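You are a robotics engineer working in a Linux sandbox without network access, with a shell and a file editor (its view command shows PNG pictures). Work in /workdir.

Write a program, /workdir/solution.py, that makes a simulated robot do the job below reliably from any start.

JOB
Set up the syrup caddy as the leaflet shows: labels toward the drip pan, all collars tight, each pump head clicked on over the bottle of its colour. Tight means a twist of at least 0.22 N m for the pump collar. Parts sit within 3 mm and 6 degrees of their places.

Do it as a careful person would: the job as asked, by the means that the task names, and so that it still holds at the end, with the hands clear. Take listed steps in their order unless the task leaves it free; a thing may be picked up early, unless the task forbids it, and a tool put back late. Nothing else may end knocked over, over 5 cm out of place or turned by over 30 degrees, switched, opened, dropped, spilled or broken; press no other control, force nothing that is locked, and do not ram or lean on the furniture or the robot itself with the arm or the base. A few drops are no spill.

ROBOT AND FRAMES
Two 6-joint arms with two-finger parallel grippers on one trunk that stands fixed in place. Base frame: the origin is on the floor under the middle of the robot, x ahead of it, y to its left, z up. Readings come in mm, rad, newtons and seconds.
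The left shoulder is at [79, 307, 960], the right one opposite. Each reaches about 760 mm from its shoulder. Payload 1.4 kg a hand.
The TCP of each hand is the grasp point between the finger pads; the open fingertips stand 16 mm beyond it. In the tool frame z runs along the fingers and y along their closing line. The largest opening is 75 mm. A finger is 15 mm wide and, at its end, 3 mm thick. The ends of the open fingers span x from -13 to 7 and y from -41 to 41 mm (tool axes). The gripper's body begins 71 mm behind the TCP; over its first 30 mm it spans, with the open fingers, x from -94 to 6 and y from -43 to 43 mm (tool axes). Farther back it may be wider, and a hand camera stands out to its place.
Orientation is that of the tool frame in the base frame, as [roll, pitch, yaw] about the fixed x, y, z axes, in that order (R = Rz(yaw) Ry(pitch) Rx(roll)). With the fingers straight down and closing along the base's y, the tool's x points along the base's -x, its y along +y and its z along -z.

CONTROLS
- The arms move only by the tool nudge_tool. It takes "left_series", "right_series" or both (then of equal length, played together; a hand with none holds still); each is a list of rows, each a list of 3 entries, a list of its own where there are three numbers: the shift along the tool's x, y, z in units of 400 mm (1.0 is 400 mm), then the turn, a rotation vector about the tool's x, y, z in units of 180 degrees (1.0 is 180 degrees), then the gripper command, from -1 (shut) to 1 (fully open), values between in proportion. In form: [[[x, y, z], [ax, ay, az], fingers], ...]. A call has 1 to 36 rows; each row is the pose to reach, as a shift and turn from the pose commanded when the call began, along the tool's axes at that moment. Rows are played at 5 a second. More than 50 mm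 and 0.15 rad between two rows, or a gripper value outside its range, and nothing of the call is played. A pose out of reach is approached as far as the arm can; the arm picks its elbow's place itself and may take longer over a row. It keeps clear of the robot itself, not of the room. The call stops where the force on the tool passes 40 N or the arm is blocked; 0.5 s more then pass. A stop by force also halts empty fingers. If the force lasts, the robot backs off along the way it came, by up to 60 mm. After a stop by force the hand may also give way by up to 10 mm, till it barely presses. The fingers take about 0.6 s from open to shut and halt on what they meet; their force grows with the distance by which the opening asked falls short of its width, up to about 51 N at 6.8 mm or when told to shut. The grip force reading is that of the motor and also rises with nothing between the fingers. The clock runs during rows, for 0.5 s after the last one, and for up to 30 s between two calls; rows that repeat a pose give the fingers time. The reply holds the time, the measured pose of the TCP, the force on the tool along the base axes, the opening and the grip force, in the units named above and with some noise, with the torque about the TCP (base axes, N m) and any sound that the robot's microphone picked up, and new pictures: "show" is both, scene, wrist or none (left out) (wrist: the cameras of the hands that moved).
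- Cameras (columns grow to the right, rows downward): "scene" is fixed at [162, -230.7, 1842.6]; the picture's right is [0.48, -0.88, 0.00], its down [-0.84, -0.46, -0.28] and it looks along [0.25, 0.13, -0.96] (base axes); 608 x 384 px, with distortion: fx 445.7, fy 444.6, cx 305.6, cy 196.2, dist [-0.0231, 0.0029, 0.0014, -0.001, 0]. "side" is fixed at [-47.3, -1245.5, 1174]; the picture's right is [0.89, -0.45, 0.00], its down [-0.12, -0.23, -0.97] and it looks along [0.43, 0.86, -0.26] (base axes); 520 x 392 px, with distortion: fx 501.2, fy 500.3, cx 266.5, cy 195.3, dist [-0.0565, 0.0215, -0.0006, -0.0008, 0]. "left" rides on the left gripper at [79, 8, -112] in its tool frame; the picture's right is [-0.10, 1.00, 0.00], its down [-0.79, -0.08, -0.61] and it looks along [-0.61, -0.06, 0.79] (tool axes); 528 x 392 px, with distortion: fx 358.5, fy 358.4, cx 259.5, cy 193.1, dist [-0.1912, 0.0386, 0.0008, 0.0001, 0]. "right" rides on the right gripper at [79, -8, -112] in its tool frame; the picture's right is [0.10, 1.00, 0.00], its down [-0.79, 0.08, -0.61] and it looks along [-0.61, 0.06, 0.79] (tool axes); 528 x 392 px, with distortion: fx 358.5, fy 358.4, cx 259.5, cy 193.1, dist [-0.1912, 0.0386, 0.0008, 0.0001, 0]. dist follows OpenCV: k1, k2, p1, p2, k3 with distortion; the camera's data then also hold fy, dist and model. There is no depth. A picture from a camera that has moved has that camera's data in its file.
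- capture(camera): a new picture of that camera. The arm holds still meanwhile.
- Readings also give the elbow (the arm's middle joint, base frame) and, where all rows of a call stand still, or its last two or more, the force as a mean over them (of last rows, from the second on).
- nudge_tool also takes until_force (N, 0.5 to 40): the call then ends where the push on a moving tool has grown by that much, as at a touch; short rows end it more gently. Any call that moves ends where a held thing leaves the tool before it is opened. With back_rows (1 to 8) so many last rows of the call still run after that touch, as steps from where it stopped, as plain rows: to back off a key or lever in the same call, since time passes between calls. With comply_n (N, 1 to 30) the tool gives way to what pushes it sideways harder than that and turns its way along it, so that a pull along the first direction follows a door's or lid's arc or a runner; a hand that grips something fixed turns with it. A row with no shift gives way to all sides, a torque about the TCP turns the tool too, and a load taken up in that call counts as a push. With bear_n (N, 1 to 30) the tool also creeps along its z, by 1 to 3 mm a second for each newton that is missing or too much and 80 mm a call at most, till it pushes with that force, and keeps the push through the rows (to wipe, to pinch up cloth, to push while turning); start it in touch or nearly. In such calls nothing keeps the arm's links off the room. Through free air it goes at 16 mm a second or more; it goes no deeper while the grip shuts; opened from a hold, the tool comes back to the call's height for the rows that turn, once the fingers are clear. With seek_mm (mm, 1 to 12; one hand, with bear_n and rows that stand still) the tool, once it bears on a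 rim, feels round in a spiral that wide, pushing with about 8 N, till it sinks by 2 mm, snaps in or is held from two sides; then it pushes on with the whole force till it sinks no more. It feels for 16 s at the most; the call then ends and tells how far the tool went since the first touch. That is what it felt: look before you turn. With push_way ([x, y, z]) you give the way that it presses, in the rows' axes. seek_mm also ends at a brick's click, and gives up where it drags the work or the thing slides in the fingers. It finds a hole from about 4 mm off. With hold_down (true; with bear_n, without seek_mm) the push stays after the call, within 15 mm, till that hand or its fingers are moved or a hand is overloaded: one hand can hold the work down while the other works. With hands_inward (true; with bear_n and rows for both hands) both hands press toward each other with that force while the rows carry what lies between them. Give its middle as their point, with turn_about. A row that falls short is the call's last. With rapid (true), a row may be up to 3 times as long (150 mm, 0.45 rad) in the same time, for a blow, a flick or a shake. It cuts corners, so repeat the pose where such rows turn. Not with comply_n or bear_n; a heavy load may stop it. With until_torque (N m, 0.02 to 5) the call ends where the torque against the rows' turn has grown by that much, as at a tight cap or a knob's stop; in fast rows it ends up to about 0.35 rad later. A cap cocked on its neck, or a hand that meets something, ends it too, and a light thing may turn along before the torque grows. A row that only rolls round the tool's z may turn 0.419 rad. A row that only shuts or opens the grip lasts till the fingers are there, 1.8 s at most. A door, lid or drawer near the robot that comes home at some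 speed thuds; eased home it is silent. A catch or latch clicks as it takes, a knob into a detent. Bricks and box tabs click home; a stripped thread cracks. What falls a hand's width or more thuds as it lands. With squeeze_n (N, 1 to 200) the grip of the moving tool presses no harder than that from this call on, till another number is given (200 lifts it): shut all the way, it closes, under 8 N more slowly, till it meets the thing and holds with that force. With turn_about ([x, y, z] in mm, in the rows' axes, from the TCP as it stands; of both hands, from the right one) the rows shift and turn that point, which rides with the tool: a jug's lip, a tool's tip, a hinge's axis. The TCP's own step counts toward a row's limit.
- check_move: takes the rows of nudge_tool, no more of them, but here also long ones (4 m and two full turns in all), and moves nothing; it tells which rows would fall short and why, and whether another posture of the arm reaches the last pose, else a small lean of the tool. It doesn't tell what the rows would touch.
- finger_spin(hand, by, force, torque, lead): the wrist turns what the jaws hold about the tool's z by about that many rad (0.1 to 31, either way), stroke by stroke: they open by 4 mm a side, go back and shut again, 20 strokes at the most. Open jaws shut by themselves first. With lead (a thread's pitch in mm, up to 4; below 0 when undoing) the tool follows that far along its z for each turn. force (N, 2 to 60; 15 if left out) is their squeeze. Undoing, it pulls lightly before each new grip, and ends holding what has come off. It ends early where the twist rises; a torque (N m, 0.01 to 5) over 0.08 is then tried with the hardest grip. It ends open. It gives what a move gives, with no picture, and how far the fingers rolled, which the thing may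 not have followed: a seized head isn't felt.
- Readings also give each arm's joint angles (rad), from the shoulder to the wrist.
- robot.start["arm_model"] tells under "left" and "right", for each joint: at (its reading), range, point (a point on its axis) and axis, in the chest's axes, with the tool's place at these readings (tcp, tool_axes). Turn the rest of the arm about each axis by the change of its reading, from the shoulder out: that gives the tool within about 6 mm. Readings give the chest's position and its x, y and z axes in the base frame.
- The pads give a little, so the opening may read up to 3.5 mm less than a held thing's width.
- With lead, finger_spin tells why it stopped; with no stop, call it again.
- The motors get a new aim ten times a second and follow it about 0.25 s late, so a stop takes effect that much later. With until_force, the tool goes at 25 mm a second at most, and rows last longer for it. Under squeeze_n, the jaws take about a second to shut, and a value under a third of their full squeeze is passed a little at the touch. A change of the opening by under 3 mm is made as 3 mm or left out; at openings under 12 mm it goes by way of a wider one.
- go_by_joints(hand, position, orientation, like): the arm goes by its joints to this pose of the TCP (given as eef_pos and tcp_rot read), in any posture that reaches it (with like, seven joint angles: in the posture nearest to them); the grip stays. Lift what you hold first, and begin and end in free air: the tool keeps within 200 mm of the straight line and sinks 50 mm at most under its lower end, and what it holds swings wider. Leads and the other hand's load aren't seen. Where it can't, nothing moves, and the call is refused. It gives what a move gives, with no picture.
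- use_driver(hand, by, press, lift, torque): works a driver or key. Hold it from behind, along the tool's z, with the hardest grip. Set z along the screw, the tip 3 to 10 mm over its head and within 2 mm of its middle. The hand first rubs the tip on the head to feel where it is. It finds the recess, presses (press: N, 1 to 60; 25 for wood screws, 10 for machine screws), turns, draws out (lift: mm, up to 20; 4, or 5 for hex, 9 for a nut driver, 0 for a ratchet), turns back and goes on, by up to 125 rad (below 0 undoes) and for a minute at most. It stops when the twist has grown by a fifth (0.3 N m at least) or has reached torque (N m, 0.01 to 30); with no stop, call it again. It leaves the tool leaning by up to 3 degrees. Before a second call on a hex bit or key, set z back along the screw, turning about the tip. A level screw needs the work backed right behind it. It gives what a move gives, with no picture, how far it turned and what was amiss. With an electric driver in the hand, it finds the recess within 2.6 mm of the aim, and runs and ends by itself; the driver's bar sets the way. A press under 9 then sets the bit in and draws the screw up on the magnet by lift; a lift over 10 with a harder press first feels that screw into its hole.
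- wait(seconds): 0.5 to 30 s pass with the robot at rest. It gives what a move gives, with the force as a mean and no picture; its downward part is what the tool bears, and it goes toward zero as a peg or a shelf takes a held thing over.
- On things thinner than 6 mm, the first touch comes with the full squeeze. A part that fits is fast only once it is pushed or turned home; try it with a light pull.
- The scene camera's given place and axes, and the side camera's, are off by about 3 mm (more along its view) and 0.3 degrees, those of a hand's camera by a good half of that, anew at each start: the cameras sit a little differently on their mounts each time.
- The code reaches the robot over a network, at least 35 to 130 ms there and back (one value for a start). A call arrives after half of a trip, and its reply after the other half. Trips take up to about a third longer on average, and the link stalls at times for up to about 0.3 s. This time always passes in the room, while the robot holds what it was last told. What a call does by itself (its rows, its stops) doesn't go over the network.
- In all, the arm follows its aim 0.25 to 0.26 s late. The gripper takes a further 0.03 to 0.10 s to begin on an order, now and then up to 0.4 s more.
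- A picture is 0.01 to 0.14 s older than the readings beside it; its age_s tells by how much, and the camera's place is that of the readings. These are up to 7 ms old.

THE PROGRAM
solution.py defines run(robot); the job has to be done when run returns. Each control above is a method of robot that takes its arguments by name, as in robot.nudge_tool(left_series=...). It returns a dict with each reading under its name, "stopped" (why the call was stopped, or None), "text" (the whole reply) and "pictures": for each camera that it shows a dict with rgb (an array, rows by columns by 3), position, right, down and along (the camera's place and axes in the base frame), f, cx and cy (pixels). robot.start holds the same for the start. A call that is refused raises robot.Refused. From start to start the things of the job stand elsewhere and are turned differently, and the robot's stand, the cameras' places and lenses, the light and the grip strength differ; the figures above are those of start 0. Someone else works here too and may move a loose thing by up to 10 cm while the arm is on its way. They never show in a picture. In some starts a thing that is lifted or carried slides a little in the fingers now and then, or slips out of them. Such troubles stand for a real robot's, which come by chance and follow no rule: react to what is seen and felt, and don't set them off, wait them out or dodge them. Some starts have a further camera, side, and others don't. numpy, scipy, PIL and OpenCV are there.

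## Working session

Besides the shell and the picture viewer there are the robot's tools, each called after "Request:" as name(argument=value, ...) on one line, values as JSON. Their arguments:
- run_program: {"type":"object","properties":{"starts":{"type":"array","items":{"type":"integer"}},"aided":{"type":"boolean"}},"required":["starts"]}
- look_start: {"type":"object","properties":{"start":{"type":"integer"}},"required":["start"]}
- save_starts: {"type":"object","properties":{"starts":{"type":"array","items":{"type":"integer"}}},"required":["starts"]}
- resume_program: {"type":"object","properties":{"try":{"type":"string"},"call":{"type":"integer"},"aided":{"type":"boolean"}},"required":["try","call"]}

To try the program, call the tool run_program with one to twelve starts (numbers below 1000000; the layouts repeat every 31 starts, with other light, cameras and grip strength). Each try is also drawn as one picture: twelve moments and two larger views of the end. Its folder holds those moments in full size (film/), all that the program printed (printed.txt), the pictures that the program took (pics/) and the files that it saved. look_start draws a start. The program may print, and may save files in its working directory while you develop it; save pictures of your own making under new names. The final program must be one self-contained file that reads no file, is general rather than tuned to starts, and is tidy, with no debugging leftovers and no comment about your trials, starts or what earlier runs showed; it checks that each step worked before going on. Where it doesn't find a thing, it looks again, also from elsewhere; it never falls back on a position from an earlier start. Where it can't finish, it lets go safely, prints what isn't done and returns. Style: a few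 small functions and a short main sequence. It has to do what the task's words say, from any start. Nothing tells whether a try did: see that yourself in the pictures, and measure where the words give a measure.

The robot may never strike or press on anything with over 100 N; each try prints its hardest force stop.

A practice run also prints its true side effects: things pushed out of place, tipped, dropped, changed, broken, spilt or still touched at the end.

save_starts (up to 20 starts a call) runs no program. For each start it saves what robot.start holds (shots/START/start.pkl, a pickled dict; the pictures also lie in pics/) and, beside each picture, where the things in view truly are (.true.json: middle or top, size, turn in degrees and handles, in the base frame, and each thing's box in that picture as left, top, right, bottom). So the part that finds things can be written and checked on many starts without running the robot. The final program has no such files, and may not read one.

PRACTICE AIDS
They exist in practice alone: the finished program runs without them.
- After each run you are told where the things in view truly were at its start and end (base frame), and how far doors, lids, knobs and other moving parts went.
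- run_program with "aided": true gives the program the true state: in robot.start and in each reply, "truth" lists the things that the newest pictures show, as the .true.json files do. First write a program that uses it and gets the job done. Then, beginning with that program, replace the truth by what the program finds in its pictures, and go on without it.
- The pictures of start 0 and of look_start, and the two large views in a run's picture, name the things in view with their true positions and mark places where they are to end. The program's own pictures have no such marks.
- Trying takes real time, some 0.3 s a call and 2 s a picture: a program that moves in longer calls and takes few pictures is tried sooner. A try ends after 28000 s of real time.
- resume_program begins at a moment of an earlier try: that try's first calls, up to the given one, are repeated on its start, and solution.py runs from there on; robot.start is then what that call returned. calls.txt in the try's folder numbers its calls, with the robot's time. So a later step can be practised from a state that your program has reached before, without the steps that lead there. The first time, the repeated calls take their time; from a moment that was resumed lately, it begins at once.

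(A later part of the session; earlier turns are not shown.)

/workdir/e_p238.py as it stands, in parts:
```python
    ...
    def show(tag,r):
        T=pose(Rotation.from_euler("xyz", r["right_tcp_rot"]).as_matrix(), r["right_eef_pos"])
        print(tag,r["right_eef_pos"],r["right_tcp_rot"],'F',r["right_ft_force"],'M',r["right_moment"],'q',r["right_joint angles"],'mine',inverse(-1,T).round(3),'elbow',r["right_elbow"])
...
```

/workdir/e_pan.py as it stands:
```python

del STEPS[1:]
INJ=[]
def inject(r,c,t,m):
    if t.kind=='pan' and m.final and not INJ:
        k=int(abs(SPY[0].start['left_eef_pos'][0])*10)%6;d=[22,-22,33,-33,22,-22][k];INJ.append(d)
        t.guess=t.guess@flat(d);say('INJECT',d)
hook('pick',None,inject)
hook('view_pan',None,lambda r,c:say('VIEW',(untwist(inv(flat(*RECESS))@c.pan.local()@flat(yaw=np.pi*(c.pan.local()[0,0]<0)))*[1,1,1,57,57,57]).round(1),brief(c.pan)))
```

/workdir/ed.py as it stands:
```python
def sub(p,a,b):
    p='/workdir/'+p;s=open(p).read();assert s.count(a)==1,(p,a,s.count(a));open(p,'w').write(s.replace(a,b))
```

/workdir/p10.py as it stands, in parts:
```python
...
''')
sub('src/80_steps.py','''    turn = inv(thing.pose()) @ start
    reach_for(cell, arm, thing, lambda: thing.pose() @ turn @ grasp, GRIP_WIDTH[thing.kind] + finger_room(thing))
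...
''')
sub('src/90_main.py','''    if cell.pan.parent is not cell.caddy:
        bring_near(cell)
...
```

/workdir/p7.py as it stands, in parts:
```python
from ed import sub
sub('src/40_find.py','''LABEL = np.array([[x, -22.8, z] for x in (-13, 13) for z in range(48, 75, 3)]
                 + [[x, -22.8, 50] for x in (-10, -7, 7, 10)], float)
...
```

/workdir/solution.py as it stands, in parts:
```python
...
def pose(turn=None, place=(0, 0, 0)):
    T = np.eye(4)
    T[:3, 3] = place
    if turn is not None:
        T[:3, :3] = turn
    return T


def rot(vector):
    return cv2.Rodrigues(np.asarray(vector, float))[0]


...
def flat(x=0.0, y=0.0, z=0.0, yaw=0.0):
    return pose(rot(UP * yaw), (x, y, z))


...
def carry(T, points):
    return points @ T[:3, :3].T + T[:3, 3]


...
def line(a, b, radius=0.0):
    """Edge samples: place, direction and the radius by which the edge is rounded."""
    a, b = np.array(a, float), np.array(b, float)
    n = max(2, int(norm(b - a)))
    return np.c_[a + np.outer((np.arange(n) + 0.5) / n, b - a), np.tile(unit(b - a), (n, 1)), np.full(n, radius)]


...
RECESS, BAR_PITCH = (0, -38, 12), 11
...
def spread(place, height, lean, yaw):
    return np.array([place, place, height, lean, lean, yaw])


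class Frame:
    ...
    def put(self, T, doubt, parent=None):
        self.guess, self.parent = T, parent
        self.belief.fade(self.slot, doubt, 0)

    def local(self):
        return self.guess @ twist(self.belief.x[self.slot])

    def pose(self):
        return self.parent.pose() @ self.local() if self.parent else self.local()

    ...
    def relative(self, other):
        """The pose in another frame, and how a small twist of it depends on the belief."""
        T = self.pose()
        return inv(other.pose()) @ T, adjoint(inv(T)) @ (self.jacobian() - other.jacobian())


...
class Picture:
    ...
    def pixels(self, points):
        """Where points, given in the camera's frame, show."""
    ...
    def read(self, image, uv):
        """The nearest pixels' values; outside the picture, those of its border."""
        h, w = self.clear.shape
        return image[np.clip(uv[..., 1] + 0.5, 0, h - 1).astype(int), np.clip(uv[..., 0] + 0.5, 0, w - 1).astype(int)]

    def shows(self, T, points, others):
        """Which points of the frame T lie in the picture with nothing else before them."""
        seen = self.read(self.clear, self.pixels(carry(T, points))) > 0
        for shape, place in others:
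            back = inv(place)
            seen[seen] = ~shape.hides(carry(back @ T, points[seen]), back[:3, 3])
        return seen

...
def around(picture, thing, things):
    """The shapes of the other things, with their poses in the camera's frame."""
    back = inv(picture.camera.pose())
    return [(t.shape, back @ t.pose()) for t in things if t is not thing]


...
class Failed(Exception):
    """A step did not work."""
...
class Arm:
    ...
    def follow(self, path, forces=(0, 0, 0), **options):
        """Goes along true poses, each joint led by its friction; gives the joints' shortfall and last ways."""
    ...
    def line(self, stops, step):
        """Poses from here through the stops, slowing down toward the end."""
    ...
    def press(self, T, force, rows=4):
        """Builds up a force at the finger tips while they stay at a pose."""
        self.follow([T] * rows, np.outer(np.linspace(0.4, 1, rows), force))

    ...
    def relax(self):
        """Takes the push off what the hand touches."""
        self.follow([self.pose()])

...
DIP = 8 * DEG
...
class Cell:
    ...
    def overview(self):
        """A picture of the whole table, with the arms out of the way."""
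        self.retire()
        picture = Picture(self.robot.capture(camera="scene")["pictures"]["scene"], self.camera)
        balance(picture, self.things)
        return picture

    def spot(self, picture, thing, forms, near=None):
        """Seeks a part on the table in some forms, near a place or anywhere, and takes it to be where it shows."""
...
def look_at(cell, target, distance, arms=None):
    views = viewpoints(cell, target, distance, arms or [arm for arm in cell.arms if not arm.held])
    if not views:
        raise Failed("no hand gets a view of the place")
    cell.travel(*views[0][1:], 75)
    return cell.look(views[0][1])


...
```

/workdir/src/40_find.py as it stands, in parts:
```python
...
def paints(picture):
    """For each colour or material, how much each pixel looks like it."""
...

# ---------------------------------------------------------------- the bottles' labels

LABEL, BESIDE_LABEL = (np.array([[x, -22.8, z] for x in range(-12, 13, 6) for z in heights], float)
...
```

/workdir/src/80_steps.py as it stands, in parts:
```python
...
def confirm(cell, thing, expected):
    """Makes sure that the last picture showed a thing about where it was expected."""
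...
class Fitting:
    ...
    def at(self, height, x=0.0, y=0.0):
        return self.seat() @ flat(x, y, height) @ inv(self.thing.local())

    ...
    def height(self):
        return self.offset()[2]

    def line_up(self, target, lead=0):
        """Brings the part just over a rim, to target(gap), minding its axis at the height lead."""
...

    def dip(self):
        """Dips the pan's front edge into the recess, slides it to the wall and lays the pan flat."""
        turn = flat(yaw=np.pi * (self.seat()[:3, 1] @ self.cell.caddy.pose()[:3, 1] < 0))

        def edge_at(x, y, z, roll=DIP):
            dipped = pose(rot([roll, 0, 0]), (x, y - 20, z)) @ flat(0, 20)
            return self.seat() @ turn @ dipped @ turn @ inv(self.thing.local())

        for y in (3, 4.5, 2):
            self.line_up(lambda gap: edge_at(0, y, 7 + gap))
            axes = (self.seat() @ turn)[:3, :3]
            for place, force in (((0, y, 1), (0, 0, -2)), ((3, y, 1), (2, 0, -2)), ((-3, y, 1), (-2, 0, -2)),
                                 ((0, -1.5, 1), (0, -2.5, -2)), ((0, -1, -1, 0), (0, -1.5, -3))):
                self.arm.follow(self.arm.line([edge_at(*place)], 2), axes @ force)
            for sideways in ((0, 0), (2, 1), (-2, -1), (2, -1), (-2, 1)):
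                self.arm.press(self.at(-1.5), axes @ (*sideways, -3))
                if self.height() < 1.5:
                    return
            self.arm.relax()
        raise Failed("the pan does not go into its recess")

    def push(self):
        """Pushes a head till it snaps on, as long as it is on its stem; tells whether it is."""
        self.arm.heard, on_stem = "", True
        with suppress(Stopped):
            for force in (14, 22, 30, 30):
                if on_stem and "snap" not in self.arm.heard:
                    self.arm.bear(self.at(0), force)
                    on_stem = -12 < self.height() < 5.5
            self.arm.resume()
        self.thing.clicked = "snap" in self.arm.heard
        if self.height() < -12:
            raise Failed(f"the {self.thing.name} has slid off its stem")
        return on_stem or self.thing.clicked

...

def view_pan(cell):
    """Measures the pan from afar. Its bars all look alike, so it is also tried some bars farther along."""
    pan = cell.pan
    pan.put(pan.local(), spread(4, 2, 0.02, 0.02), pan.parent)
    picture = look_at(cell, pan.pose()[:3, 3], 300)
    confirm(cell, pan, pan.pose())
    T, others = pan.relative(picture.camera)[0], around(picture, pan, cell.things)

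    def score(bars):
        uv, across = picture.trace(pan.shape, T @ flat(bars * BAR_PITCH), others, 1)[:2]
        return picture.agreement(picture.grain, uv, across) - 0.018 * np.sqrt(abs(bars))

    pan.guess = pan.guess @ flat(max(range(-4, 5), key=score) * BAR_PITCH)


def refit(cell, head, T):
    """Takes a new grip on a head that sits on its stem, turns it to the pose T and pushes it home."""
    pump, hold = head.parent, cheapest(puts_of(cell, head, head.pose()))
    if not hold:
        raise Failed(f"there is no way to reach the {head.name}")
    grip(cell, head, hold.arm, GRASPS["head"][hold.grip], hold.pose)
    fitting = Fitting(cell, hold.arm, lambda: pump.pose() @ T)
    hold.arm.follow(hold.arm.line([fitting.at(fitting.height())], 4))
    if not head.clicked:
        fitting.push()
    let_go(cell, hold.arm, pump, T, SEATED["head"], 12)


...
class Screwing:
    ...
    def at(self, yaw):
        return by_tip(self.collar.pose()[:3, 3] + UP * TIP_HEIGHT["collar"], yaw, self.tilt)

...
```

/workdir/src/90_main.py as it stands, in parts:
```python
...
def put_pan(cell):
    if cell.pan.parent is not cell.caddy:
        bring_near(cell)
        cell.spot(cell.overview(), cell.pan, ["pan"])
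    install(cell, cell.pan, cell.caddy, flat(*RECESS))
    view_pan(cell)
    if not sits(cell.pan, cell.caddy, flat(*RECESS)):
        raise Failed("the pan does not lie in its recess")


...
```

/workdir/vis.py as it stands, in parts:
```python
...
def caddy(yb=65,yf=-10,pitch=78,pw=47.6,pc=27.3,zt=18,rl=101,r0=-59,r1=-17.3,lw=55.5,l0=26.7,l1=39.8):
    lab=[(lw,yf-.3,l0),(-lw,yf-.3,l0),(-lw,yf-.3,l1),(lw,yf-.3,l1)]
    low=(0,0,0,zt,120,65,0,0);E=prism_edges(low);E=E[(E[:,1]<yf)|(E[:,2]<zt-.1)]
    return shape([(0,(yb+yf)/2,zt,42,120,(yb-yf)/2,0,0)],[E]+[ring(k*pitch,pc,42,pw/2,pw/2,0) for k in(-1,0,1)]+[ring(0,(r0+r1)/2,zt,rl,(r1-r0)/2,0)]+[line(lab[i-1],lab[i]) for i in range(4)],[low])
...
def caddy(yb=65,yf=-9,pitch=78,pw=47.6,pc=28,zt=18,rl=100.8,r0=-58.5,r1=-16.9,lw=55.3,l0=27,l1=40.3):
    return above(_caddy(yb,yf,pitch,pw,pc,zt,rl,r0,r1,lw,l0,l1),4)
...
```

```bash
cd /workdir && cat > p11.py <<'E'
from ed import sub
sub('src/40_find.py','''# ---------------------------------------------------------------- the bottles' labels
''','''PAN_ENDS = [np.array([[s * x, y, 18.0] for s in (-1, 1) for x in xs for y in range(-14, 15, 4)])
            for xs in ((97, 94, 91), (104, 107, 110))]


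def bars_off(picture, pan, things):
    """By how many of its like-looking bars the pan has to be shifted for its ends to lie where they show."""
    T, others = pan.relative(picture.camera)[0], around(picture, pan, things)

    def contrast(bars):
        P = T @ flat(bars * BAR_PITCH)
        within, beyond = (picture.read(picture.paints["pan"], picture.pixels(carry(P, ends))) for ends in PAN_ENDS)
        seen = np.all([picture.shows(P, ends, others) for ends in PAN_ENDS], 0)
        return np.mean(seen * (within - beyond)) + 0.2 * (bars == 0)

    return max(range(-4, 5), key=contrast)


# ---------------------------------------------------------------- the bottles' labels
''')
s=open('src/80_steps.py').read()
a=s.index('def view_pan');b=s.index('def refit')
s=s[:a]+'''def view_pan(cell):
    """Measures the pan from so far that its ends show."""
    pan = cell.pan
    if pan.parent:
        pan.put(pan.local(), spread(4, 2, 0.02, 0.02), pan.parent)
    picture = look_at(cell, pan.pose()[:3, 3], 300)
    confirm(cell, pan, pan.pose())
    pan.guess = pan.guess @ flat(bars_off(picture, pan, cell.things) * BAR_PITCH)


'''+s[b:]
a=s.index('    def dip(self)');b=s.index('    def push(self)')
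s=s[:a]+'''    def dip(self):
        """Dips the pan's front edge into the recess, slides it to the wall and lays the pan flat."""
        turn = flat(yaw=np.pi * (self.seat()[:3, 1] @ self.cell.caddy.pose()[:3, 1] < 0))
        axes = (self.seat() @ turn)[:3, :3]

        def edge_at(x, y, z, roll=DIP):
            dipped = pose(rot([roll, 0, 0]), (x, y - 20, z)) @ flat(0, 20)
            return self.seat() @ turn @ dipped @ turn @ inv(self.thing.local())

        def slide(place, force):
            self.arm.follow(self.arm.line([edge_at(*place)], 2), axes @ force)

        for y in (3, 4.5, 2):
            self.line_up(lambda gap: edge_at(0, y, 7 + gap))
            for way in (0, 1, -1):
                slide((3 * way, y, 1), (2 * way, 0, -2))
            if self.height() < 5.5:
                slide((0, -1.5, 1), (0, -2.5, -2))
                slide((0, -1, -1, 0), (0, -1.5, -3))
                for sideways in ((0, 0), (2, 1), (-2, -1), (2, -1), (-2, 1)):
                    self.arm.press(self.at(-1.5), axes @ (*sideways, -3))
                    if self.height() < 1.5:
                        return
            self.arm.relax()
        raise Failed("the pan does not go into its recess")

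'''+s[b:]
open('src/80_steps.py','w').write(s)
sub('src/90_main.py','''        cell.spot(cell.overview(), cell.pan, ["pan"])
''','''        if cell.pan.seats:
            view_pan(cell)
''')
E
python3 p11.py
cat src/*.py dbg.py dbg_run.py e_pan.py > solution.py && python3 -m py_compile solution.py && awk 'length>120' src/*.py
```

```text
(no output)
```

Request:
run_program(starts=[45,46,54,43,48,49,51,44])

```text
start 45: the program ran to its end; ended at 181 s after 104 calls; force stops 0; side effects: none; picture: runs/043_start45/film.png
truly, at the start (base frame, mm): syrup caddy middle [588.0, -128.0, 761.0], turned -77.0 degrees; yellow syrup bottle middle [669.0, 61.0, 803.0], turned 91.0 degrees; syrup pump middle [435.0, -331.0, 819.0], turned -91.0 degrees; red syrup bottle middle [495.0, 129.0, 803.0], turned 104.0 degrees; syrup pump middle [495.0, -331.0, 819.0], turned -91.0 degrees; blue syrup bottle middle [395.0, 229.0, 803.0], turned -60.0 degrees; syrup pump middle [555.0, -332.0, 819.0], turned -91.0 degrees; steel drip pan middle [419.0, -70.0, 749.0], turned -91.0 degrees; pump collar middle [364.0, 81.0, 748.0], turned 116.0 degrees; yellow pump head middle [378.0, 322.0, 752.0], turned 103.0 degrees; pump collar middle [550.0, 200.0, 748.0], turned 166.0 degrees; red pump head middle [583.0, 125.0, 752.0], turned -40.0 degrees; pump collar middle [348.0, -28.0, 748.0], turned -152.0 degrees; blue pump head middle [481.0, 278.0, 752.0], turned 144.0 degrees; white welcome box right lid wing middle [444.0, 462.0, 741.0], turned to 0.0 degrees (shut 90.0, open 0.0); white welcome box right back ear middle [435.0, 576.0, 741.0], turned to 0.0 degrees (shut 90.0, open 0.0)
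truly, at the end (base frame, mm): syrup caddy middle [523.0, -135.0, 761.0], turned -81.0 degrees; yellow syrup bottle middle [669.0, 61.0, 803.0], turned 91.0 degrees; syrup pump middle [435.0, -331.0, 819.0], turned -91.0 degrees; red syrup bottle middle [495.0, 129.0, 803.0], turned 104.0 degrees; syrup pump middle [495.0, -331.0, 819.0], turned -91.0 degrees; blue syrup bottle middle [395.0, 229.0, 803.0], turned -60.0 degrees; syrup pump middle [555.0, -332.0, 819.0], turned -91.0 degrees; steel drip pan middle [485.0, -141.0, 761.0], turned -81.0 degrees; pump collar middle [364.0, 81.0, 748.0], turned 116.0 degrees; yellow pump head middle [378.0, 322.0, 752.0], turned 103.0 degrees; pump collar middle [550.0, 200.0, 748.0], turned 166.0 degrees; red pump head middle [583.0, 125.0, 752.0], turned -40.0 degrees; pump collar middle [348.0, -28.0, 748.0], turned -152.0 degrees; blue pump head middle [481.0, 278.0, 752.0], turned 144.0 degrees; white welcome box right lid wing middle [444.0, 462.0, 741.0], turned to 0.0 degrees (shut 90.0, open 0.0); white welcome box right back ear middle [435.0, 576.0, 741.0], turned to 0.0 degrees (shut 90.0, open 0.0)
truly, parts that move: white welcome box right lid wing turns from 90 (shut) to 0 (open) degrees: 0 at the start, 0 to 0 on the way, 0 at the end; white welcome box right back ear turns from 90 (shut) to 0 (open) degrees: 0 at the start, 0 to 0 on the way, 0 at the end; white welcome box lid flap turns from 90 (shut) to 0 (open) degrees: 0 at the start, 0 to 0 on the way, 0 at the end
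Trouble in the step 'lay the drip pan in': the pan does not lie in its recess

start 46: the program ran to its end; ended at 197 s after 112 calls; force stops 0; side effects: none; picture: runs/043_start46/film.png
truly, at the start (base frame, mm): syrup caddy middle [596.0, -144.0, 761.0], turned -77.0 degrees; yellow syrup bottle middle [669.0, 32.0, 803.0], turned 90.0 degrees; syrup pump middle [440.0, -383.0, 819.0], turned -84.0 degrees; red syrup bottle middle [513.0, 190.0, 803.0], turned 0.0 degrees; syrup pump middle [500.0, -376.0, 819.0], turned -84.0 degrees; blue syrup bottle middle [562.0, 79.0, 803.0], turned -180.0 degrees; syrup pump middle [560.0, -370.0, 819.0], turned -84.0 degrees; steel drip pan middle [401.0, -168.0, 749.0], turned 78.0 degrees; pump collar middle [425.0, 311.0, 748.0], turned 97.0 degrees; yellow pump head middle [454.0, -16.0, 752.0], turned -48.0 degrees; pump collar middle [550.0, 274.0, 748.0], turned -180.0 degrees; red pump head middle [402.0, 159.0, 752.0], turned -6.0 degrees; pump collar middle [467.0, 251.0, 748.0], turned 8.0 degrees; blue pump head middle [593.0, 188.0, 752.0], turned 166.0 degrees; white welcome box right lid wing middle [444.0, 462.0, 741.0], turned to 0.0 degrees (shut 90.0, open 0.0); white welcome box right back ear middle [435.0, 576.0, 741.0], turned to 0.0 degrees (shut 90.0, open 0.0)
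truly, at the end (base frame, mm): syrup caddy middle [557.0, -150.0, 761.0], turned -79.0 degrees; yellow syrup bottle middle [669.0, 32.0, 803.0], turned 90.0 degrees; syrup pump middle [440.0, -383.0, 819.0], turned -84.0 degrees; red syrup bottle middle [513.0, 190.0, 803.0], turned 0.0 degrees; syrup pump middle [500.0, -376.0, 819.0], turned -84.0 degrees; blue syrup bottle middle [562.0, 79.0, 803.0], turned -180.0 degrees; syrup pump middle [560.0, -370.0, 819.0], turned -84.0 degrees; steel drip pan middle [432.0, -226.0, 759.0], turned 59.0 degrees; pump collar middle [425.0, 311.0, 748.0], turned 97.0 degrees; yellow pump head middle [454.0, -16.0, 752.0], turned -48.0 degrees; pump collar middle [550.0, 274.0, 748.0], turned -180.0 degrees; red pump head middle [402.0, 159.0, 752.0], turned -6.0 degrees; pump collar middle [467.0, 251.0, 748.0], turned 8.0 degrees; blue pump head middle [593.0, 188.0, 752.0], turned 166.0 degrees; white welcome box right lid wing middle [444.0, 462.0, 741.0], turned to 0.0 degrees (shut 90.0, open 0.0); white welcome box right back ear middle [435.0, 576.0, 741.0], turned to 0.0 degrees (shut 90.0, open 0.0)
truly, parts that move: white welcome box right lid wing turns from 90 (shut) to 0 (open) degrees: 0 at the start, 0 to 0 on the way, 0 at the end; white welcome box right back ear turns from 90 (shut) to 0 (open) degrees: 0 at the start, 0 to 0 on the way, 0 at the end; white welcome box lid flap turns from 90 (shut) to 0 (open) degrees: 0 at the start, 0 to 0 on the way, 0 at the end
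Trouble in the step 'lay the drip pan in': the pan does not go into its recess
Trouble in the step 'lay the drip pan in': the pan does not show where it was
Trouble in the step 'lay the drip pan in': the pan does not show where it was
Trouble in the step 'lay the drip pan in': the pan does not show where it was
Trouble in the step 'lay the drip pan in': the pan does not show where it was
Not done: lay the drip pan in

start 54: the program ran to its end; ended at 170 s after 103 calls; force stops 0; side effects: none; picture: runs/043_start54/film.png
truly, at the start (base frame, mm): syrup caddy middle [549.0, -180.0, 761.0], turned -102.0 degrees; yellow syrup bottle middle [504.0, 22.0, 803.0], turned -57.0 degrees; syrup pump middle [372.0, -421.0, 819.0], turned -74.0 degrees; red syrup bottle middle [561.0, 189.0, 803.0], turned -50.0 degrees; syrup pump middle [430.0, -404.0, 819.0], turned -74.0 degrees; blue syrup bottle middle [454.0, 207.0, 803.0], turned -8.0 degrees; syrup pump middle [488.0, -388.0, 819.0], turned -74.0 degrees; steel drip pan middle [398.0, -183.0, 749.0], turned -92.0 degrees; pump collar middle [311.0, 64.0, 748.0], turned 121.0 degrees; yellow pump head middle [371.0, 301.0, 752.0], turned -168.0 degrees; pump collar middle [328.0, -16.0, 748.0], turned -52.0 degrees; red pump head middle [424.0, 54.0, 752.0], turned -44.0 degrees; pump collar middle [328.0, -123.0, 748.0], turned -38.0 degrees; blue pump head middle [343.0, 203.0, 752.0], turned -82.0 degrees; pump rack middle [430.0, -404.0, 796.0], turned 16.0 degrees; white welcome box lid flap middle [495.0, 309.0, 741.0], turned to 0.0 degrees (shut 90.0, open 0.0)
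truly, at the end (base frame, mm): syrup caddy middle [548.0, -179.0, 761.0], turned -102.0 degrees; yellow syrup bottle middle [504.0, 22.0, 803.0], turned -57.0 degrees; syrup pump middle [372.0, -421.0, 819.0], turned -74.0 degrees; red syrup bottle middle [561.0, 189.0, 803.0], turned -50.0 degrees; syrup pump middle [430.0, -404.0, 819.0], turned -74.0 degrees; blue syrup bottle middle [454.0, 207.0, 803.0], turned -8.0 degrees; syrup pump middle [488.0, -388.0, 819.0], turned -74.0 degrees; steel drip pan middle [511.0, -172.0, 761.0], turned -102.0 degrees; pump collar middle [311.0, 64.0, 748.0], turned 121.0 degrees; yellow pump head middle [371.0, 301.0, 752.0], turned -168.0 degrees; pump collar middle [328.0, -16.0, 748.0], turned -52.0 degrees; red pump head middle [424.0, 54.0, 752.0], turned -44.0 degrees; pump collar middle [328.0, -123.0, 748.0], turned -38.0 degrees; blue pump head middle [343.0, 203.0, 752.0], turned -82.0 degrees; white welcome box right back ear middle [385.0, 526.0, 741.0], turned to 0.0 degrees (shut 90.0, open 0.0); pump rack middle [430.0, -404.0, 796.0], turned 16.0 degrees
truly, parts that move: white welcome box lid flap turns from 90 (shut) to 0 (open) degrees: 0 at the start, 0 to 0 on the way, 0 at the end; white welcome box right back ear turns from 90 (shut) to 0 (open) degrees: 0 at the start, 0 to 0 on the way, 0 at the end; white welcome box right lid wing turns from 90 (shut) to 0 (open) degrees: 0 at the start, 0 to 0 on the way, 0 at the end
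Trouble in the step 'lay the drip pan in': the pan does not go into its recess

start 43: the program ran to its end; ended at 167 s after 96 calls; force stops 0; side effects: none; picture: runs/043_start43/film.png
truly, at the start (base frame, mm): syrup caddy middle [546.0, -84.0, 761.0], turned -85.0 degrees; yellow syrup bottle middle [560.0, 290.0, 803.0], turned 76.0 degrees; syrup pump middle [468.0, -314.0, 819.0], turned -85.0 degrees; red syrup bottle middle [391.0, 278.0, 803.0], turned -165.0 degrees; syrup pump middle [528.0, -309.0, 819.0], turned -85.0 degrees; blue syrup bottle middle [523.0, 101.0, 803.0], turned -125.0 degrees; syrup pump middle [587.0, -304.0, 819.0], turned -85.0 degrees; steel drip pan middle [349.0, -183.0, 749.0], turned 109.0 degrees; pump collar middle [454.0, 180.0, 748.0], turned -120.0 degrees; yellow pump head middle [329.0, 159.0, 752.0], turned -174.0 degrees; pump collar middle [310.0, 79.0, 748.0], turned 17.0 degrees; red pump head middle [403.0, -30.0, 752.0], turned -112.0 degrees; pump collar middle [412.0, 51.0, 748.0], turned 169.0 degrees; blue pump head middle [469.0, 338.0, 752.0], turned -56.0 degrees; pump rack middle [528.0, -309.0, 796.0], turned 5.0 degrees
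truly, at the end (base frame, mm): syrup caddy middle [545.0, -84.0, 761.0], turned -85.0 degrees; yellow syrup bottle middle [560.0, 290.0, 803.0], turned 76.0 degrees; syrup pump middle [468.0, -314.0, 819.0], turned -85.0 degrees; red syrup bottle middle [391.0, 278.0, 803.0], turned -165.0 degrees; syrup pump middle [528.0, -309.0, 819.0], turned -85.0 degrees; blue syrup bottle middle [523.0, 101.0, 803.0], turned -125.0 degrees; syrup pump middle [587.0, -304.0, 819.0], turned -85.0 degrees; steel drip pan middle [507.0, -87.0, 761.0], turned 95.0 degrees; pump collar middle [454.0, 180.0, 748.0], turned -120.0 degrees; yellow pump head middle [329.0, 159.0, 752.0], turned -174.0 degrees; pump collar middle [310.0, 79.0, 748.0], turned 17.0 degrees; red pump head middle [403.0, -30.0, 752.0], turned -112.0 degrees; pump collar middle [412.0, 51.0, 748.0], turned 169.0 degrees; blue pump head middle [469.0, 338.0, 752.0], turned -56.0 degrees; white welcome box right lid wing middle [394.0, 512.0, 741.0], turned to 0.0 degrees (shut 90.0, open 0.0); white welcome box right back ear middle [385.0, 626.0, 741.0], turned to 0.0 degrees (shut 90.0, open 0.0)
truly, parts that move: white welcome box right lid wing turns from 90 (shut) to 0 (open) degrees: 0 at the start, 0 to 0 on the way, 0 at the end; white welcome box right back ear turns from 90 (shut) to 0 (open) degrees: 0 at the start, 0 to 0 on the way, 0 at the end; white welcome box lid flap turns from 90 (shut) to 0 (open) degrees: 0 at the start, 0 to 0 on the way, 0 at the end
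Trouble in the step 'lay the drip pan in': the pan does not lie in its recess
Trouble in the step 'lay the drip pan in': the fingers missed the pan
Trouble in the step 'lay the drip pan in': the fingers missed the pan

start 48: the program ran to its end; ended at 183 s after 108 calls; force stops 0; side effects: none; picture: runs/043_start48/film.png
truly, at the start (base frame, mm): syrup caddy middle [518.0, -167.0, 761.0], turned -94.0 degrees; yellow syrup bottle middle [587.0, 84.0, 803.0], turned -110.0 degrees; syrup pump middle [465.0, -352.0, 819.0], turned -93.0 degrees; red syrup bottle middle [605.0, 249.0, 803.0], turned -99.0 degrees; syrup pump middle [525.0, -355.0, 819.0], turned -93.0 degrees; blue syrup bottle middle [515.0, 239.0, 803.0], turned 10.0 degrees; syrup pump middle [585.0, -359.0, 819.0], turned -93.0 degrees; steel drip pan middle [393.0, -79.0, 749.0], turned -80.0 degrees; pump collar middle [403.0, 231.0, 748.0], turned -149.0 degrees; yellow pump head middle [321.0, 131.0, 752.0], turned -12.0 degrees; pump collar middle [437.0, 307.0, 748.0], turned 61.0 degrees; red pump head middle [491.0, 4.0, 752.0], turned -75.0 degrees; pump collar middle [511.0, 95.0, 748.0], turned 170.0 degrees; blue pump head middle [399.0, 97.0, 752.0], turned -14.0 degrees; pump rack middle [525.0, -355.0, 796.0], turned -3.0 degrees; white welcome box lid flap middle [495.0, 359.0, 741.0], turned to 0.0 degrees (shut 90.0, open 0.0)
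truly, at the end (base frame, mm): syrup caddy middle [516.0, -167.0, 761.0], turned -94.0 degrees; yellow syrup bottle middle [587.0, 84.0, 803.0], turned -110.0 degrees; syrup pump middle [465.0, -352.0, 819.0], turned -93.0 degrees; red syrup bottle middle [605.0, 249.0, 803.0], turned -99.0 degrees; syrup pump middle [525.0, -355.0, 819.0], turned -93.0 degrees; blue syrup bottle middle [515.0, 239.0, 803.0], turned 10.0 degrees; syrup pump middle [585.0, -359.0, 819.0], turned -93.0 degrees; steel drip pan middle [479.0, -164.0, 761.0], turned -94.0 degrees; pump collar middle [403.0, 231.0, 748.0], turned -149.0 degrees; yellow pump head middle [321.0, 131.0, 752.0], turned -12.0 degrees; pump collar middle [437.0, 307.0, 748.0], turned 61.0 degrees; red pump head middle [491.0, 4.0, 752.0], turned -75.0 degrees; pump collar middle [511.0, 95.0, 748.0], turned 170.0 degrees; blue pump head middle [399.0, 97.0, 752.0], turned -14.0 degrees; white welcome box right lid wing middle [394.0, 462.0, 741.0], turned to 0.0 degrees (shut 90.0, open 0.0); white welcome box right back ear middle [385.0, 576.0, 741.0], turned to 0.0 degrees (shut 90.0, open 0.0)
truly, parts that move: white welcome box lid flap turns from 90 (shut) to 0 (open) degrees: 0 at the start, 0 to 0 on the way, 0 at the end; white welcome box right lid wing turns from 90 (shut) to 0 (open) degrees: 0 at the start, 0 to 0 on the way, 0 at the end; white welcome box right back ear turns from 90 (shut) to 0 (open) degrees: 0 at the start, 0 to 0 on the way, 0 at the end
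Trouble in the step 'lay the drip pan in': the pan does not go into its recess

start 49: the program ran to its end; ended at 148 s after 91 calls; force stops 0; side effects: none; picture: runs/043_start49/film.png
truly, at the start (base frame, mm): syrup caddy middle [555.0, -109.0, 761.0], turned -91.0 degrees; yellow syrup bottle middle [527.0, 102.0, 803.0], turned -83.0 degrees; syrup pump middle [373.0, -313.0, 819.0], turned -78.0 degrees; red syrup bottle middle [367.0, 369.0, 803.0], turned 80.0 degrees; syrup pump middle [432.0, -301.0, 819.0], turned -78.0 degrees; blue syrup bottle middle [532.0, 197.0, 803.0], turned 33.0 degrees; syrup pump middle [491.0, -289.0, 819.0], turned -78.0 degrees; steel drip pan middle [379.0, -131.0, 749.0], turned -138.0 degrees; pump collar middle [491.0, 344.0, 748.0], turned 178.0 degrees; yellow pump head middle [351.0, 35.0, 752.0], turned -27.0 degrees; pump collar middle [520.0, 288.0, 748.0], turned -12.0 degrees; red pump head middle [383.0, 161.0, 752.0], turned -118.0 degrees; pump collar middle [460.0, 150.0, 748.0], turned 8.0 degrees; blue pump head middle [350.0, 251.0, 752.0], turned 63.0 degrees; pump rack middle [432.0, -301.0, 796.0], turned 12.0 degrees; white welcome box lid flap middle [495.0, 409.0, 741.0], turned to 0.0 degrees (shut 90.0, open 0.0)
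truly, at the end (base frame, mm): syrup caddy middle [555.0, -109.0, 761.0], turned -91.0 degrees; yellow syrup bottle middle [527.0, 102.0, 803.0], turned -83.0 degrees; syrup pump middle [373.0, -313.0, 819.0], turned -78.0 degrees; red syrup bottle middle [367.0, 369.0, 803.0], turned 80.0 degrees; syrup pump middle [432.0, -301.0, 819.0], turned -78.0 degrees; blue syrup bottle middle [532.0, 197.0, 803.0], turned 33.0 degrees; syrup pump middle [491.0, -289.0, 819.0], turned -78.0 degrees; steel drip pan middle [517.0, -110.0, 761.0], turned -91.0 degrees; pump collar middle [491.0, 344.0, 748.0], turned 178.0 degrees; yellow pump head middle [351.0, 35.0, 752.0], turned -27.0 degrees; pump collar middle [520.0, 288.0, 748.0], turned -12.0 degrees; red pump head middle [383.0, 161.0, 752.0], turned -118.0 degrees; pump collar middle [460.0, 150.0, 748.0], turned 8.0 degrees; blue pump head middle [350.0, 251.0, 752.0], turned 63.0 degrees; white welcome box right lid wing middle [394.0, 512.0, 741.0], turned to 0.0 degrees (shut 90.0, open 0.0); white welcome box right back ear middle [385.0, 626.0, 741.0], turned to 0.0 degrees (shut 90.0, open 0.0)
truly, parts that move: white welcome box lid flap turns from 90 (shut) to 0 (open) degrees: 0 at the start, 0 to 0 on the way, 0 at the end; white welcome box right lid wing turns from 90 (shut) to 0 (open) degrees: 0 at the start, 0 to 0 on the way, 0 at the end; white welcome box right back ear turns from 90 (shut) to 0 (open) degrees: 0 at the start, 0 to 0 on the way, 0 at the end
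Trouble in the step 'lay the drip pan in': the pan does not go into its recess

start 51: the program ran to its end; ended at 201 s after 122 calls; force stops 0; side effects: none; picture: runs/043_start51/film.png
truly, at the start (base frame, mm): syrup caddy middle [623.0, -13.0, 761.0], turned -92.0 degrees; yellow syrup bottle middle [478.0, 100.0, 803.0], turned 117.0 degrees; syrup pump middle [446.0, -252.0, 819.0], turned -97.0 degrees; red syrup bottle middle [545.0, 271.0, 803.0], turned 75.0 degrees; syrup pump middle [506.0, -260.0, 819.0], turned -97.0 degrees; blue syrup bottle middle [626.0, 217.0, 803.0], turned 16.0 degrees; syrup pump middle [565.0, -267.0, 819.0], turned -97.0 degrees; steel drip pan middle [424.0, -63.0, 749.0], turned -95.0 degrees; pump collar middle [374.0, 374.0, 748.0], turned -65.0 degrees; yellow pump head middle [656.0, 347.0, 752.0], turned 148.0 degrees; pump collar middle [365.0, 118.0, 748.0], turned -166.0 degrees; red pump head middle [477.0, 187.0, 752.0], turned 55.0 degrees; pump collar middle [399.0, 228.0, 748.0], turned 68.0 degrees; blue pump head middle [503.0, 353.0, 752.0], turned -111.0 degrees; white welcome box right lid wing middle [445.0, 562.0, 741.0], turned to 0.0 degrees (shut 90.0, open 0.0); pump rack middle [506.0, -260.0, 796.0], turned -7.0 degrees
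truly, at the end (base frame, mm): syrup caddy middle [564.0, -64.0, 761.0], turned -91.0 degrees; yellow syrup bottle middle [478.0, 100.0, 803.0], turned 117.0 degrees; syrup pump middle [446.0, -252.0, 819.0], turned -97.0 degrees; red syrup bottle middle [545.0, 271.0, 803.0], turned 75.0 degrees; syrup pump middle [506.0, -260.0, 819.0], turned -97.0 degrees; blue syrup bottle middle [626.0, 217.0, 803.0], turned 16.0 degrees; syrup pump middle [565.0, -267.0, 819.0], turned -97.0 degrees; steel drip pan middle [526.0, -63.0, 761.0], turned -90.0 degrees; pump collar middle [374.0, 374.0, 748.0], turned -65.0 degrees; yellow pump head middle [656.0, 347.0, 752.0], turned 148.0 degrees; pump collar middle [365.0, 118.0, 748.0], turned -166.0 degrees; red pump head middle [477.0, 187.0, 752.0], turned 55.0 degrees; pump collar middle [399.0, 228.0, 748.0], turned 68.0 degrees; blue pump head middle [503.0, 353.0, 752.0], turned -111.0 degrees; white welcome box right lid wing middle [445.0, 562.0, 741.0], turned to 0.0 degrees (shut 90.0, open 0.0); white welcome box right back ear middle [435.0, 676.0, 741.0], turned to 0.0 degrees (shut 90.0, open 0.0)
truly, parts that move: white welcome box right lid wing turns from 90 (shut) to 0 (open) degrees: 0 at the start, 0 to 0 on the way, 0 at the end; white welcome box right back ear turns from 90 (shut) to 0 (open) degrees: 0 at the start, 0 to 0 on the way, 0 at the end; white welcome box lid flap turns from 90 (shut) to 0 (open) degrees: 0 at the start, 0 to 0 on the way, 0 at the end
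Trouble in the step 'lay the drip pan in': the pan does not go into its recess
Trouble in the step 'lay the drip pan in': the pan does not show where it was

start 44: the program ran to its end; ended at 191 s after 116 calls; force stops 1, the hardest at 40 N; side effects: none; picture: runs/043_start44/film.png
truly, at the start (base frame, mm): syrup caddy middle [539.0, -152.0, 761.0], turned 74.0 degrees; yellow syrup bottle middle [350.0, 144.0, 803.0], turned -148.0 degrees; syrup pump middle [464.0, -359.0, 819.0], turned -92.0 degrees; red syrup bottle middle [569.0, 255.0, 803.0], turned -85.0 degrees; syrup pump middle [524.0, -361.0, 819.0], turned -92.0 degrees; blue syrup bottle middle [542.0, 41.0, 803.0], turned 135.0 degrees; syrup pump middle [584.0, -364.0, 819.0], turned -92.0 degrees; steel drip pan middle [345.0, -266.0, 749.0], turned -97.0 degrees; pump collar middle [331.0, 234.0, 748.0], turned 53.0 degrees; yellow pump head middle [321.0, -74.0, 752.0], turned 129.0 degrees; pump collar middle [364.0, 346.0, 748.0], turned -148.0 degrees; red pump head middle [604.0, 159.0, 752.0], turned -121.0 degrees; pump collar middle [478.0, 177.0, 748.0], turned 92.0 degrees; blue pump head middle [488.0, 258.0, 752.0], turned -40.0 degrees; white welcome box right lid wing middle [394.0, 462.0, 741.0], turned to 0.0 degrees (shut 90.0, open 0.0); white welcome box right back ear middle [385.0, 576.0, 741.0], turned to 0.0 degrees (shut 90.0, open 0.0)
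truly, at the end (base frame, mm): syrup caddy middle [521.0, -148.0, 761.0], turned 76.0 degrees; yellow syrup bottle middle [350.0, 144.0, 803.0], turned -148.0 degrees; syrup pump middle [464.0, -359.0, 819.0], turned -92.0 degrees; red syrup bottle middle [569.0, 255.0, 803.0], turned -85.0 degrees; syrup pump middle [524.0, -361.0, 819.0], turned -92.0 degrees; blue syrup bottle middle [542.0, 41.0, 803.0], turned 135.0 degrees; syrup pump middle [584.0, -364.0, 819.0], turned -92.0 degrees; steel drip pan middle [559.0, -157.0, 761.0], turned -104.0 degrees; pump collar middle [331.0, 234.0, 748.0], turned 53.0 degrees; yellow pump head middle [315.0, -82.0, 752.0], turned 125.0 degrees; pump collar middle [364.0, 346.0, 748.0], turned -148.0 degrees; red pump head middle [604.0, 159.0, 752.0], turned -121.0 degrees; pump collar middle [478.0, 177.0, 748.0], turned 92.0 degrees; blue pump head middle [488.0, 258.0, 752.0], turned -40.0 degrees; white welcome box right lid wing middle [394.0, 462.0, 741.0], turned to 0.0 degrees (shut 90.0, open 0.0); white welcome box right back ear middle [385.0, 576.0, 741.0], turned to 0.0 degrees (shut 90.0, open 0.0)
truly, parts that move: white welcome box right lid wing turns from 90 (shut) to 0 (open) degrees: 0 at the start, 0 to 0 on the way, 0 at the end; white welcome box right back ear turns from 90 (shut) to 0 (open) degrees: 0 at the start, 0 to 0 on the way, 0 at the end; white welcome box lid flap turns from 90 (shut) to 0 (open) degrees: 0 at the start, 0 to 0 on the way, 0 at the end
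Trouble in the step 'lay the drip pan in': stopped in row 4 (right hand): the force on the tool passed its limit at 40 N (the readings are from after the stop); the commanded pose is now the measured one
```

```bash
cd /workdir; sed -n '/INJECT/,$p' runs/043_start46/say.txt | cut -c1-200 | head -90
```

```text
[39 72s] INJECT -22
[39 72s]   picked w 39.70
[42 76s]   look pan q=0.79 | caddy 0.71 rel [ 1.3  2.8 14.1 -6.8 -0.3  0.2]
[47 83s]   lined [-0.3 -5.5 15.3 -8.4 -0.1 -0.3]
[48 85s]    f [-0. -0. -2.] [-0.9 -1.8  6.6 -8.  -0.  -0.1] tip[ 520.4 -133.8  768.2] lag[ -5.5   0.9 -13.4] F[0.3, -0.5, 3.5] M[0.09, 0.14, -0.01] w39.7
[49 86s]    f [ 0.4 -2.  -2. ] [-8.3 -2.6  6.3 -8.   0.3 -0.9] tip[ 522.9 -140.8  767.7] lag[ 1.1 -8.5 -9.4] F[-3.7, 0.9, 3.5] M[0.03, 0.08, -0.01] w39.7
[50 88s]    f [-0.4  2.  -2. ] [ 6.8 -2.3  6.3 -7.9 -1.1  0.1] tip[ 519.3 -126.4  768.2] lag[-2.3 12.5 -8.1] F[-2.4, -3.1, 4.0] M[0.02, 0.03, 0.02] w39.7
[50 88s]    h [ 6.8 -2.3  6.3 -7.9 -1.1  0.1]
[53 91s]   look pan q=0.80 | caddy 0.82 rel [-0.1 -4.1 18.6 -7.9 -0.4 -0.2]
[56 95s]   lined [ 0.3 -2.4 12.6 -7.7  0.2 -0. ]
[57 97s]    f [-0. -0. -2.] [-0.7 -0.4  6.4 -7.2 -0.  -0.1] tip[ 518.9 -133.5  767.8] lag[ -0.4  -2.2 -12.5] F[-1.1, 0.6, 3.0] M[-0.07, 0.13, 0.0] w39.7
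[58 99s]    f [ 0.4 -2.  -2. ] [-10.3  -1.6   6.3  -7.3   0.8  -0.7] tip[ 522.1 -142.5  767.5] lag[ -0.4 -11.9 -12.7] F[-1.0, 1.4, 4.8] M[0.06, 0.15, -0.03] w39.7
[59 101s]    f [-0.4  2.  -2. ] [ 5.1 -2.5  6.6 -7.6 -0.3  0.1] tip[ 519.6 -127.5  768.1] lag[ -4.2  12.4 -10.5] F[-2.8, -4.1, 3.2] M[-0.02, 0.08, 0.01] w39.7
[59 101s]    h [ 5.1 -2.5  6.6 -7.6 -0.3  0.1]
[62 104s]   look pan q=0.77 | caddy 0.70 rel [-0.9 -0.3 15.4 -7.7 -0.1 -0.2]
[66 109s]   lined [-0.4  0.3 12.4 -7.7  0.1  0. ]
[67 111s]    f [-0. -0. -2.] [-0.3 -0.   6.8 -7.8  0.   0. ] tip[ 518.3 -132.9  768.1] lag[ -2.7  -1.2 -12.9] F[-0.6, -0.3, 4.7] M[0.03, 0.13, 0.07] w39.7
[68 112s]    f [ 0.4 -2.  -2. ] [-7.2 -1.8  6.6 -8.   0.5 -0.5] tip[ 521.5 -139.2  767.8] lag[ 3.1 -9.6 -8.9] F[-3.7, 0.5, 2.4] M[0.06, 0.07, 0.0] w39.7
[69 114s]    f [-0.4  2.  -2. ] [ 8.5 -2.4  6.8 -8.  -0.8  0.2] tip[ 518.8 -124.   768.4] lag[-0.8 10.7 -7.7] F[-1.8, -2.4, 2.8] M[-0.12, 0.04, 0.0] w39.7
[69 114s]    h [ 8.5 -2.4  6.8 -8.  -0.8  0.2]
[70 115s] XX the pan does not go into its recess
[74 122s]   look pan q=0.73 | caddy 0.57
[76 126s]    f [-0.  -0.  -1.5]  tip[ 436.1 -225.4  759.3] lag[-11.6   1.5 -21.3] F[-2.9, -3.0, 11.7] M[0.11, -0.04, -0.01] w39.7
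[80 130s]   look pan q=0.68 | caddy 0.65
[83 135s]   look pan q=0.33 | caddy 0.69
[83 135s] XX the pan does not show where it was
[86 142s]   find pan None [(1.05, 436, -232), (1.03, 431, -236)] was None None
[88 146s]   look pan q=0.50 | caddy 0.70
[88 146s] VIEW [ 435.5 -196.5  728.1    0.    -0.    55.8] pan q=0.50
[88 146s] pick pan right tilt 15 cost 3.10 to [ 523. -156.  752.]
[91 152s]   look pan q=0.34 | caddy 0.62
[91 152s] XX the pan does not show where it was
[94 159s]   find pan None [(1.05, 436, -232), (1.03, 430, -235)] was None None
[97 165s]   look pan q=0.51 | caddy 0.69
[97 165s] VIEW [ 435.1 -197.1  728.1    0.    -0.    55.8] pan q=0.51
[97 165s] pick pan right tilt 15 cost 3.11 to [ 523. -156.  752.]
[100 170s]   look pan q=0.36 | caddy 0.62
[100 170s] XX the pan does not show where it was
[103 178s]   find pan None [(1.04, 434, -230), (1.03, 430, -235)] was None None
[106 184s]   look pan q=0.54 | caddy 0.69
[106 184s] VIEW [ 440.5 -189.3  728.1    0.    -0.    56.1] pan q=0.54
[106 184s] pick pan right tilt 15 cost 3.11 to [ 523. -156.  752.]
[109 189s]   look pan q=0.32 | caddy 0.63
[109 189s] XX the pan does not show where it was
[109 189s] == draw the hands clear real 256 cpu 26
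[112 197s]      caddy q=0.63
[112 197s]      rack q=-
[112 197s]      pan LOST
[112 197s]      yellow bottle q=- [-2.1  0.   0.  -1.8]
[112 197s]      red bottle q=- [0. 0. 0. 0.]
[112 197s]      blue bottle q=- [-0.7  0.   0.  -2.4]
[112 197s]      yellow head q=-
[112 197s]      red head q=-
[112 197s]      blue head q=-
[112 197s]      collar q=-
[112 197s]      collar q=-
[112 197s]      collar q=-
[112 197s]      pump q=-
[112 197s]      pump q=-
[112 197s]      pump q=-
```

```bash
cd /workdir && sed -n '/INJECT/,$p' runs/043_start44/say.txt | cut -c1-200 | head -30; echo; sed -n '/INJECT/,$p' runs/043_start51/say.txt | cut -c1-200 | grep -v "   f \|   h " | head -50
```

```text
[37 66s] INJECT 22
[37 66s]   picked w 39.50
[40 71s]   look pan q=0.76 | caddy 0.80 rel [-0.   0.9 16.7  7.5  0.1 -0.8]
[44 77s]   lined [ 0.2  2.2 15.3  8.   0.  -0. ]
[45 79s]    f [ 0. -0. -2.] [-0.4  3.5  5.6  8.3  0.2 -0. ] tip[ 544.7 -177.4  768.5] lag[ -2.9  -0.7 -10.8] F[1.9, 0.3, 4.8] M[-0.06, 0.07, 0.01] w39.5
[46 80s]    f [ 0.5  1.9 -2. ] [10.2  1.4  5.9  7.6 -0.8  0.6] tip[ 549.6 -167.9  768.4] lag[ 1.1  8.5 -4.2] F[-3.9, -0.8, -0.7] M[-0.15, 0.0, 0.02] w39.5
[47 82s]    f [-0.5 -1.9 -2. ] [-7.9  0.2  4.9  7.8  0.8 -0.2] tip[ 545.7 -185.3  768. ] lag[ -3.  -11.1   0.2] F[3.0, 2.2, 1.0] M[0.03, -0.03, 0.02] w39.5
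[47 82s]    h [-7.9  0.2  4.9  7.8  0.8 -0.2]
[48 84s]    f [ 2.4 -0.7 -2. ] [-5.4 -1.8  4.2  8.3  0.7 -0.2] tip[ 548.4 -183.5  767.3] lag[17.4  3.6 -1. ] F[-6.5, -2.8, 0.5] M[0.02, -0.01, 0.05] w39.8
[49 87s]    f [ 1.4 -0.4 -3. ] [-4.8 -1.3  3.4  0.4  0.6 -0. ] tip[ 546.7 -182.5  766.5] lag[10.8  2.1  0.7] F[2.3, 0.2, 2.2] M[0.1, 0.14, 0.13] w39.5
[50 89s]    h [-4.4 -0.3  2.2  0.2  0.3 -0.1]
[51 91s]    h [ 2.2  2.   2.1  0.2 -0.1 -0.1]
[52 92s]    h [-2.9 -1.3  2.5 -0.1  0.4 -0.3]
[53 94s]    h [ 3.2 -0.2  3.  -0.1 -0.8  0.1]
[54 96s]    h [ 1.4  0.4  2.1  0.2 -0.3  0.1]
[57 98s]   look pan q=0.78 | caddy 0.81 rel [-5.   3.4 20.2  7.5  5.5  0.3]
[60 104s]   lined [ 0.1  4.1 15.1  8.   0.   0. ]
[61 106s]    f [ 0. -0. -2.] [-1.1  5.1  6.7  8.   0.2 -0.2] tip[ 543.9 -173.8  768.7] lag[ -3.5  -0.4 -13.4] F[0.7, -0.1, 4.9] M[-0.09, 0.02, 0.07] w39.5
[62 107s]    f [ 0.5  1.9 -2. ] [10.   2.   7.   7.2 -1.1  0.4] tip[ 549.8 -164.1  768.6] lag[ 1.3  9.5 -3.8] F[-7.3, -1.4, 1.5] M[-0.28, 0.0, -0.03] w39.5
[63 109s]    f [-0.5 -1.9 -2. ] [-8.2  4.5  6.9  8.   0.5 -0.4] tip[ 542.5 -180.7  769. ] lag[ -5.4 -12.   -1.1] F[0.9, 1.3, 0.6] M[0.1, -0.06, -0.06] w39.5
[63 109s]    h [-8.2  4.5  6.9  8.   0.5 -0.4]
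[66 112s]   look pan q=0.77 | caddy 0.76 rel [-0.1  1.3 20.7  7.5 -0.4 -0.1]
[70 117s]   lined [ 2.9 -6.2 21.5  6.4 -0.7 -0. ]
[71 120s]    f [ 0. -0. -2.] [ 1.3 -1.7  7.7  7.2 -0.3 -0.1] tip[ 550.8 -174.4  770.3] lag[-10.5   2.1 -17.1] F[-1.3, -2.1, 5.5] M[-0.01, -0.13, -0.04] w39.5
[72 121s]    f [ 0.5  1.9 -2. ] [10.7  4.2  6.3  7.6 -0.3  1. ] tip[ 548.1 -163.8  768.9] lag[-3.4  5.4 -7.9] F[-0.6, -0.3, 1.7] M[-0.23, 0.05, 0.09] w39.5
[73 123s]    f [-0.5 -1.9 -2. ] [-7.  -0.4  5.2  7.4  0.8 -0.1] tip[ 547.4 -181.8  768.2] lag[ -3.5 -11.8  -1.5] F[3.8, 1.7, 1.5] M[0.0, -0.04, -0.03] w39.5
[73 123s]    h [-7.  -0.4  5.2  7.4  0.8 -0.1]
[74 125s] !! nudge_tool ('stopped in row 4 (right hand): the force on the tool passed its limit at 40 N (the readings are from after the stop); the commanded pose is now the measured one', [])
[75 125s] XX stopped in row 4 (right hand): the force on the tool passed its limit at 40 N (the readings are from after the stop); the commanded pose is now the measured one
[79 134s]   look pan q=0.71 | caddy None

[40 75s] INJECT -22
[40 75s]   picked w 39.60
[43 79s]   look pan q=0.74 | caddy 0.72 rel [-1.8  0.6 11.1 -6.7  0.   0. ]
[47 86s]   lined [-0.4 -1.5 13.2 -8.   0.  -0. ]
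[53 93s]   look pan q=0.69 | caddy 0.78 rel [-2.4 -3.8 15.9 -7.8  0.2  0. ]
[57 98s]   lined [ 0.3 -4.5 13.8 -8.1 -0.1 -0.1]
[63 106s]   look pan q=0.66 | caddy 0.78 rel [-3.5 -3.4 17.1 -8.1  0.2 -0.2]
[68 112s]   lined [ 0.1 -2.9 14.3 -8.3  0.  -0.1]
[72 118s] XX the pan does not go into its recess
[76 124s]   look pan q=0.78 | caddy 0.62
[82 132s]   look pan q=0.67 | caddy 0.62
[85 136s]   look pan q=0.40 | caddy 0.64
[85 136s] VIEW [424.2 -69.1 728.    0.    0.   60.3] pan q=0.40
[85 136s] pick pan right tilt 25 cost 3.07 to [525. -62. 752.]
[88 141s]   look pan q=-0.01 | caddy 0.67
[88 141s] XX the pan does not show where it was
[91 149s]   find pan None [(1.09, 394, -24), (0.78, 441, 54)] was None None
[94 156s]   find head yellow [(0.42, 652, 351), (0.42, 651, 349)] was [646.9 336.9] 0.07
[94 156s]   look pan q=0.79 | caddy 0.66
[94 156s] VIEW [396.4  10.1 728.   -0.    0.   57.7] pan q=0.79
[94 156s] pick pan right tilt 25 cost 3.06 to [525. -62. 752.]
[97 160s]   look pan q=0.86 | caddy 0.67
[99 162s]   look pan q=0.87 | caddy 0.64
[100 165s]   reached miss [ 0.1 -0.   0.1]
[102 168s]   picked w 39.50
[105 174s]   look pan q=0.78 | caddy 0.80 rel [-1.5 -1.8 16.  -7.3 -0.   0. ]
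[107 177s]   lined [ 0.2 -2.4 13.3 -8.1 -0.1  0. ]
[113 188s]   fitted [ 0.  -0.1 -1.  -0.1  0.4  0.2] tip[524.4 -60.2 762.5] lag[ -4.   -3.9 -11.3] F[-3.0, 1.0, 2.7] M[-0.12, 0.07, -0.02] w39.4
[117 192s]   look pan q=0.90 | caddy 0.82
[120 197s]   look pan q=0.73 | caddy 0.77
[120 197s] VIEW [-0.8 -0.3 -0.3  0.7 -0.  -0.2] pan q=0.73
[120 197s] == draw the hands clear real 280 cpu 27
[122 201s]      caddy q=0.77
[122 201s]      rack q=-
[122 201s]      pan q=0.73
[122 201s]      yellow bottle q=0.72 [-1.4  0.   0.  -2.8]
[122 201s]      red bottle q=0.45 [ 0.   0.   0.  -1.4]
[122 201s]      blue bottle q=- [0. 0. 0. 0.]
[122 201s]      yellow head q=-
[122 201s]      red head q=0.72
[122 201s]      blue head q=0.87
[122 201s]      collar q=0.83
[122 201s]      collar q=-
[122 201s]      collar q=-
[122 201s]      pump q=-
[122 201s]      pump q=-
[122 201s]      pump q=-
```

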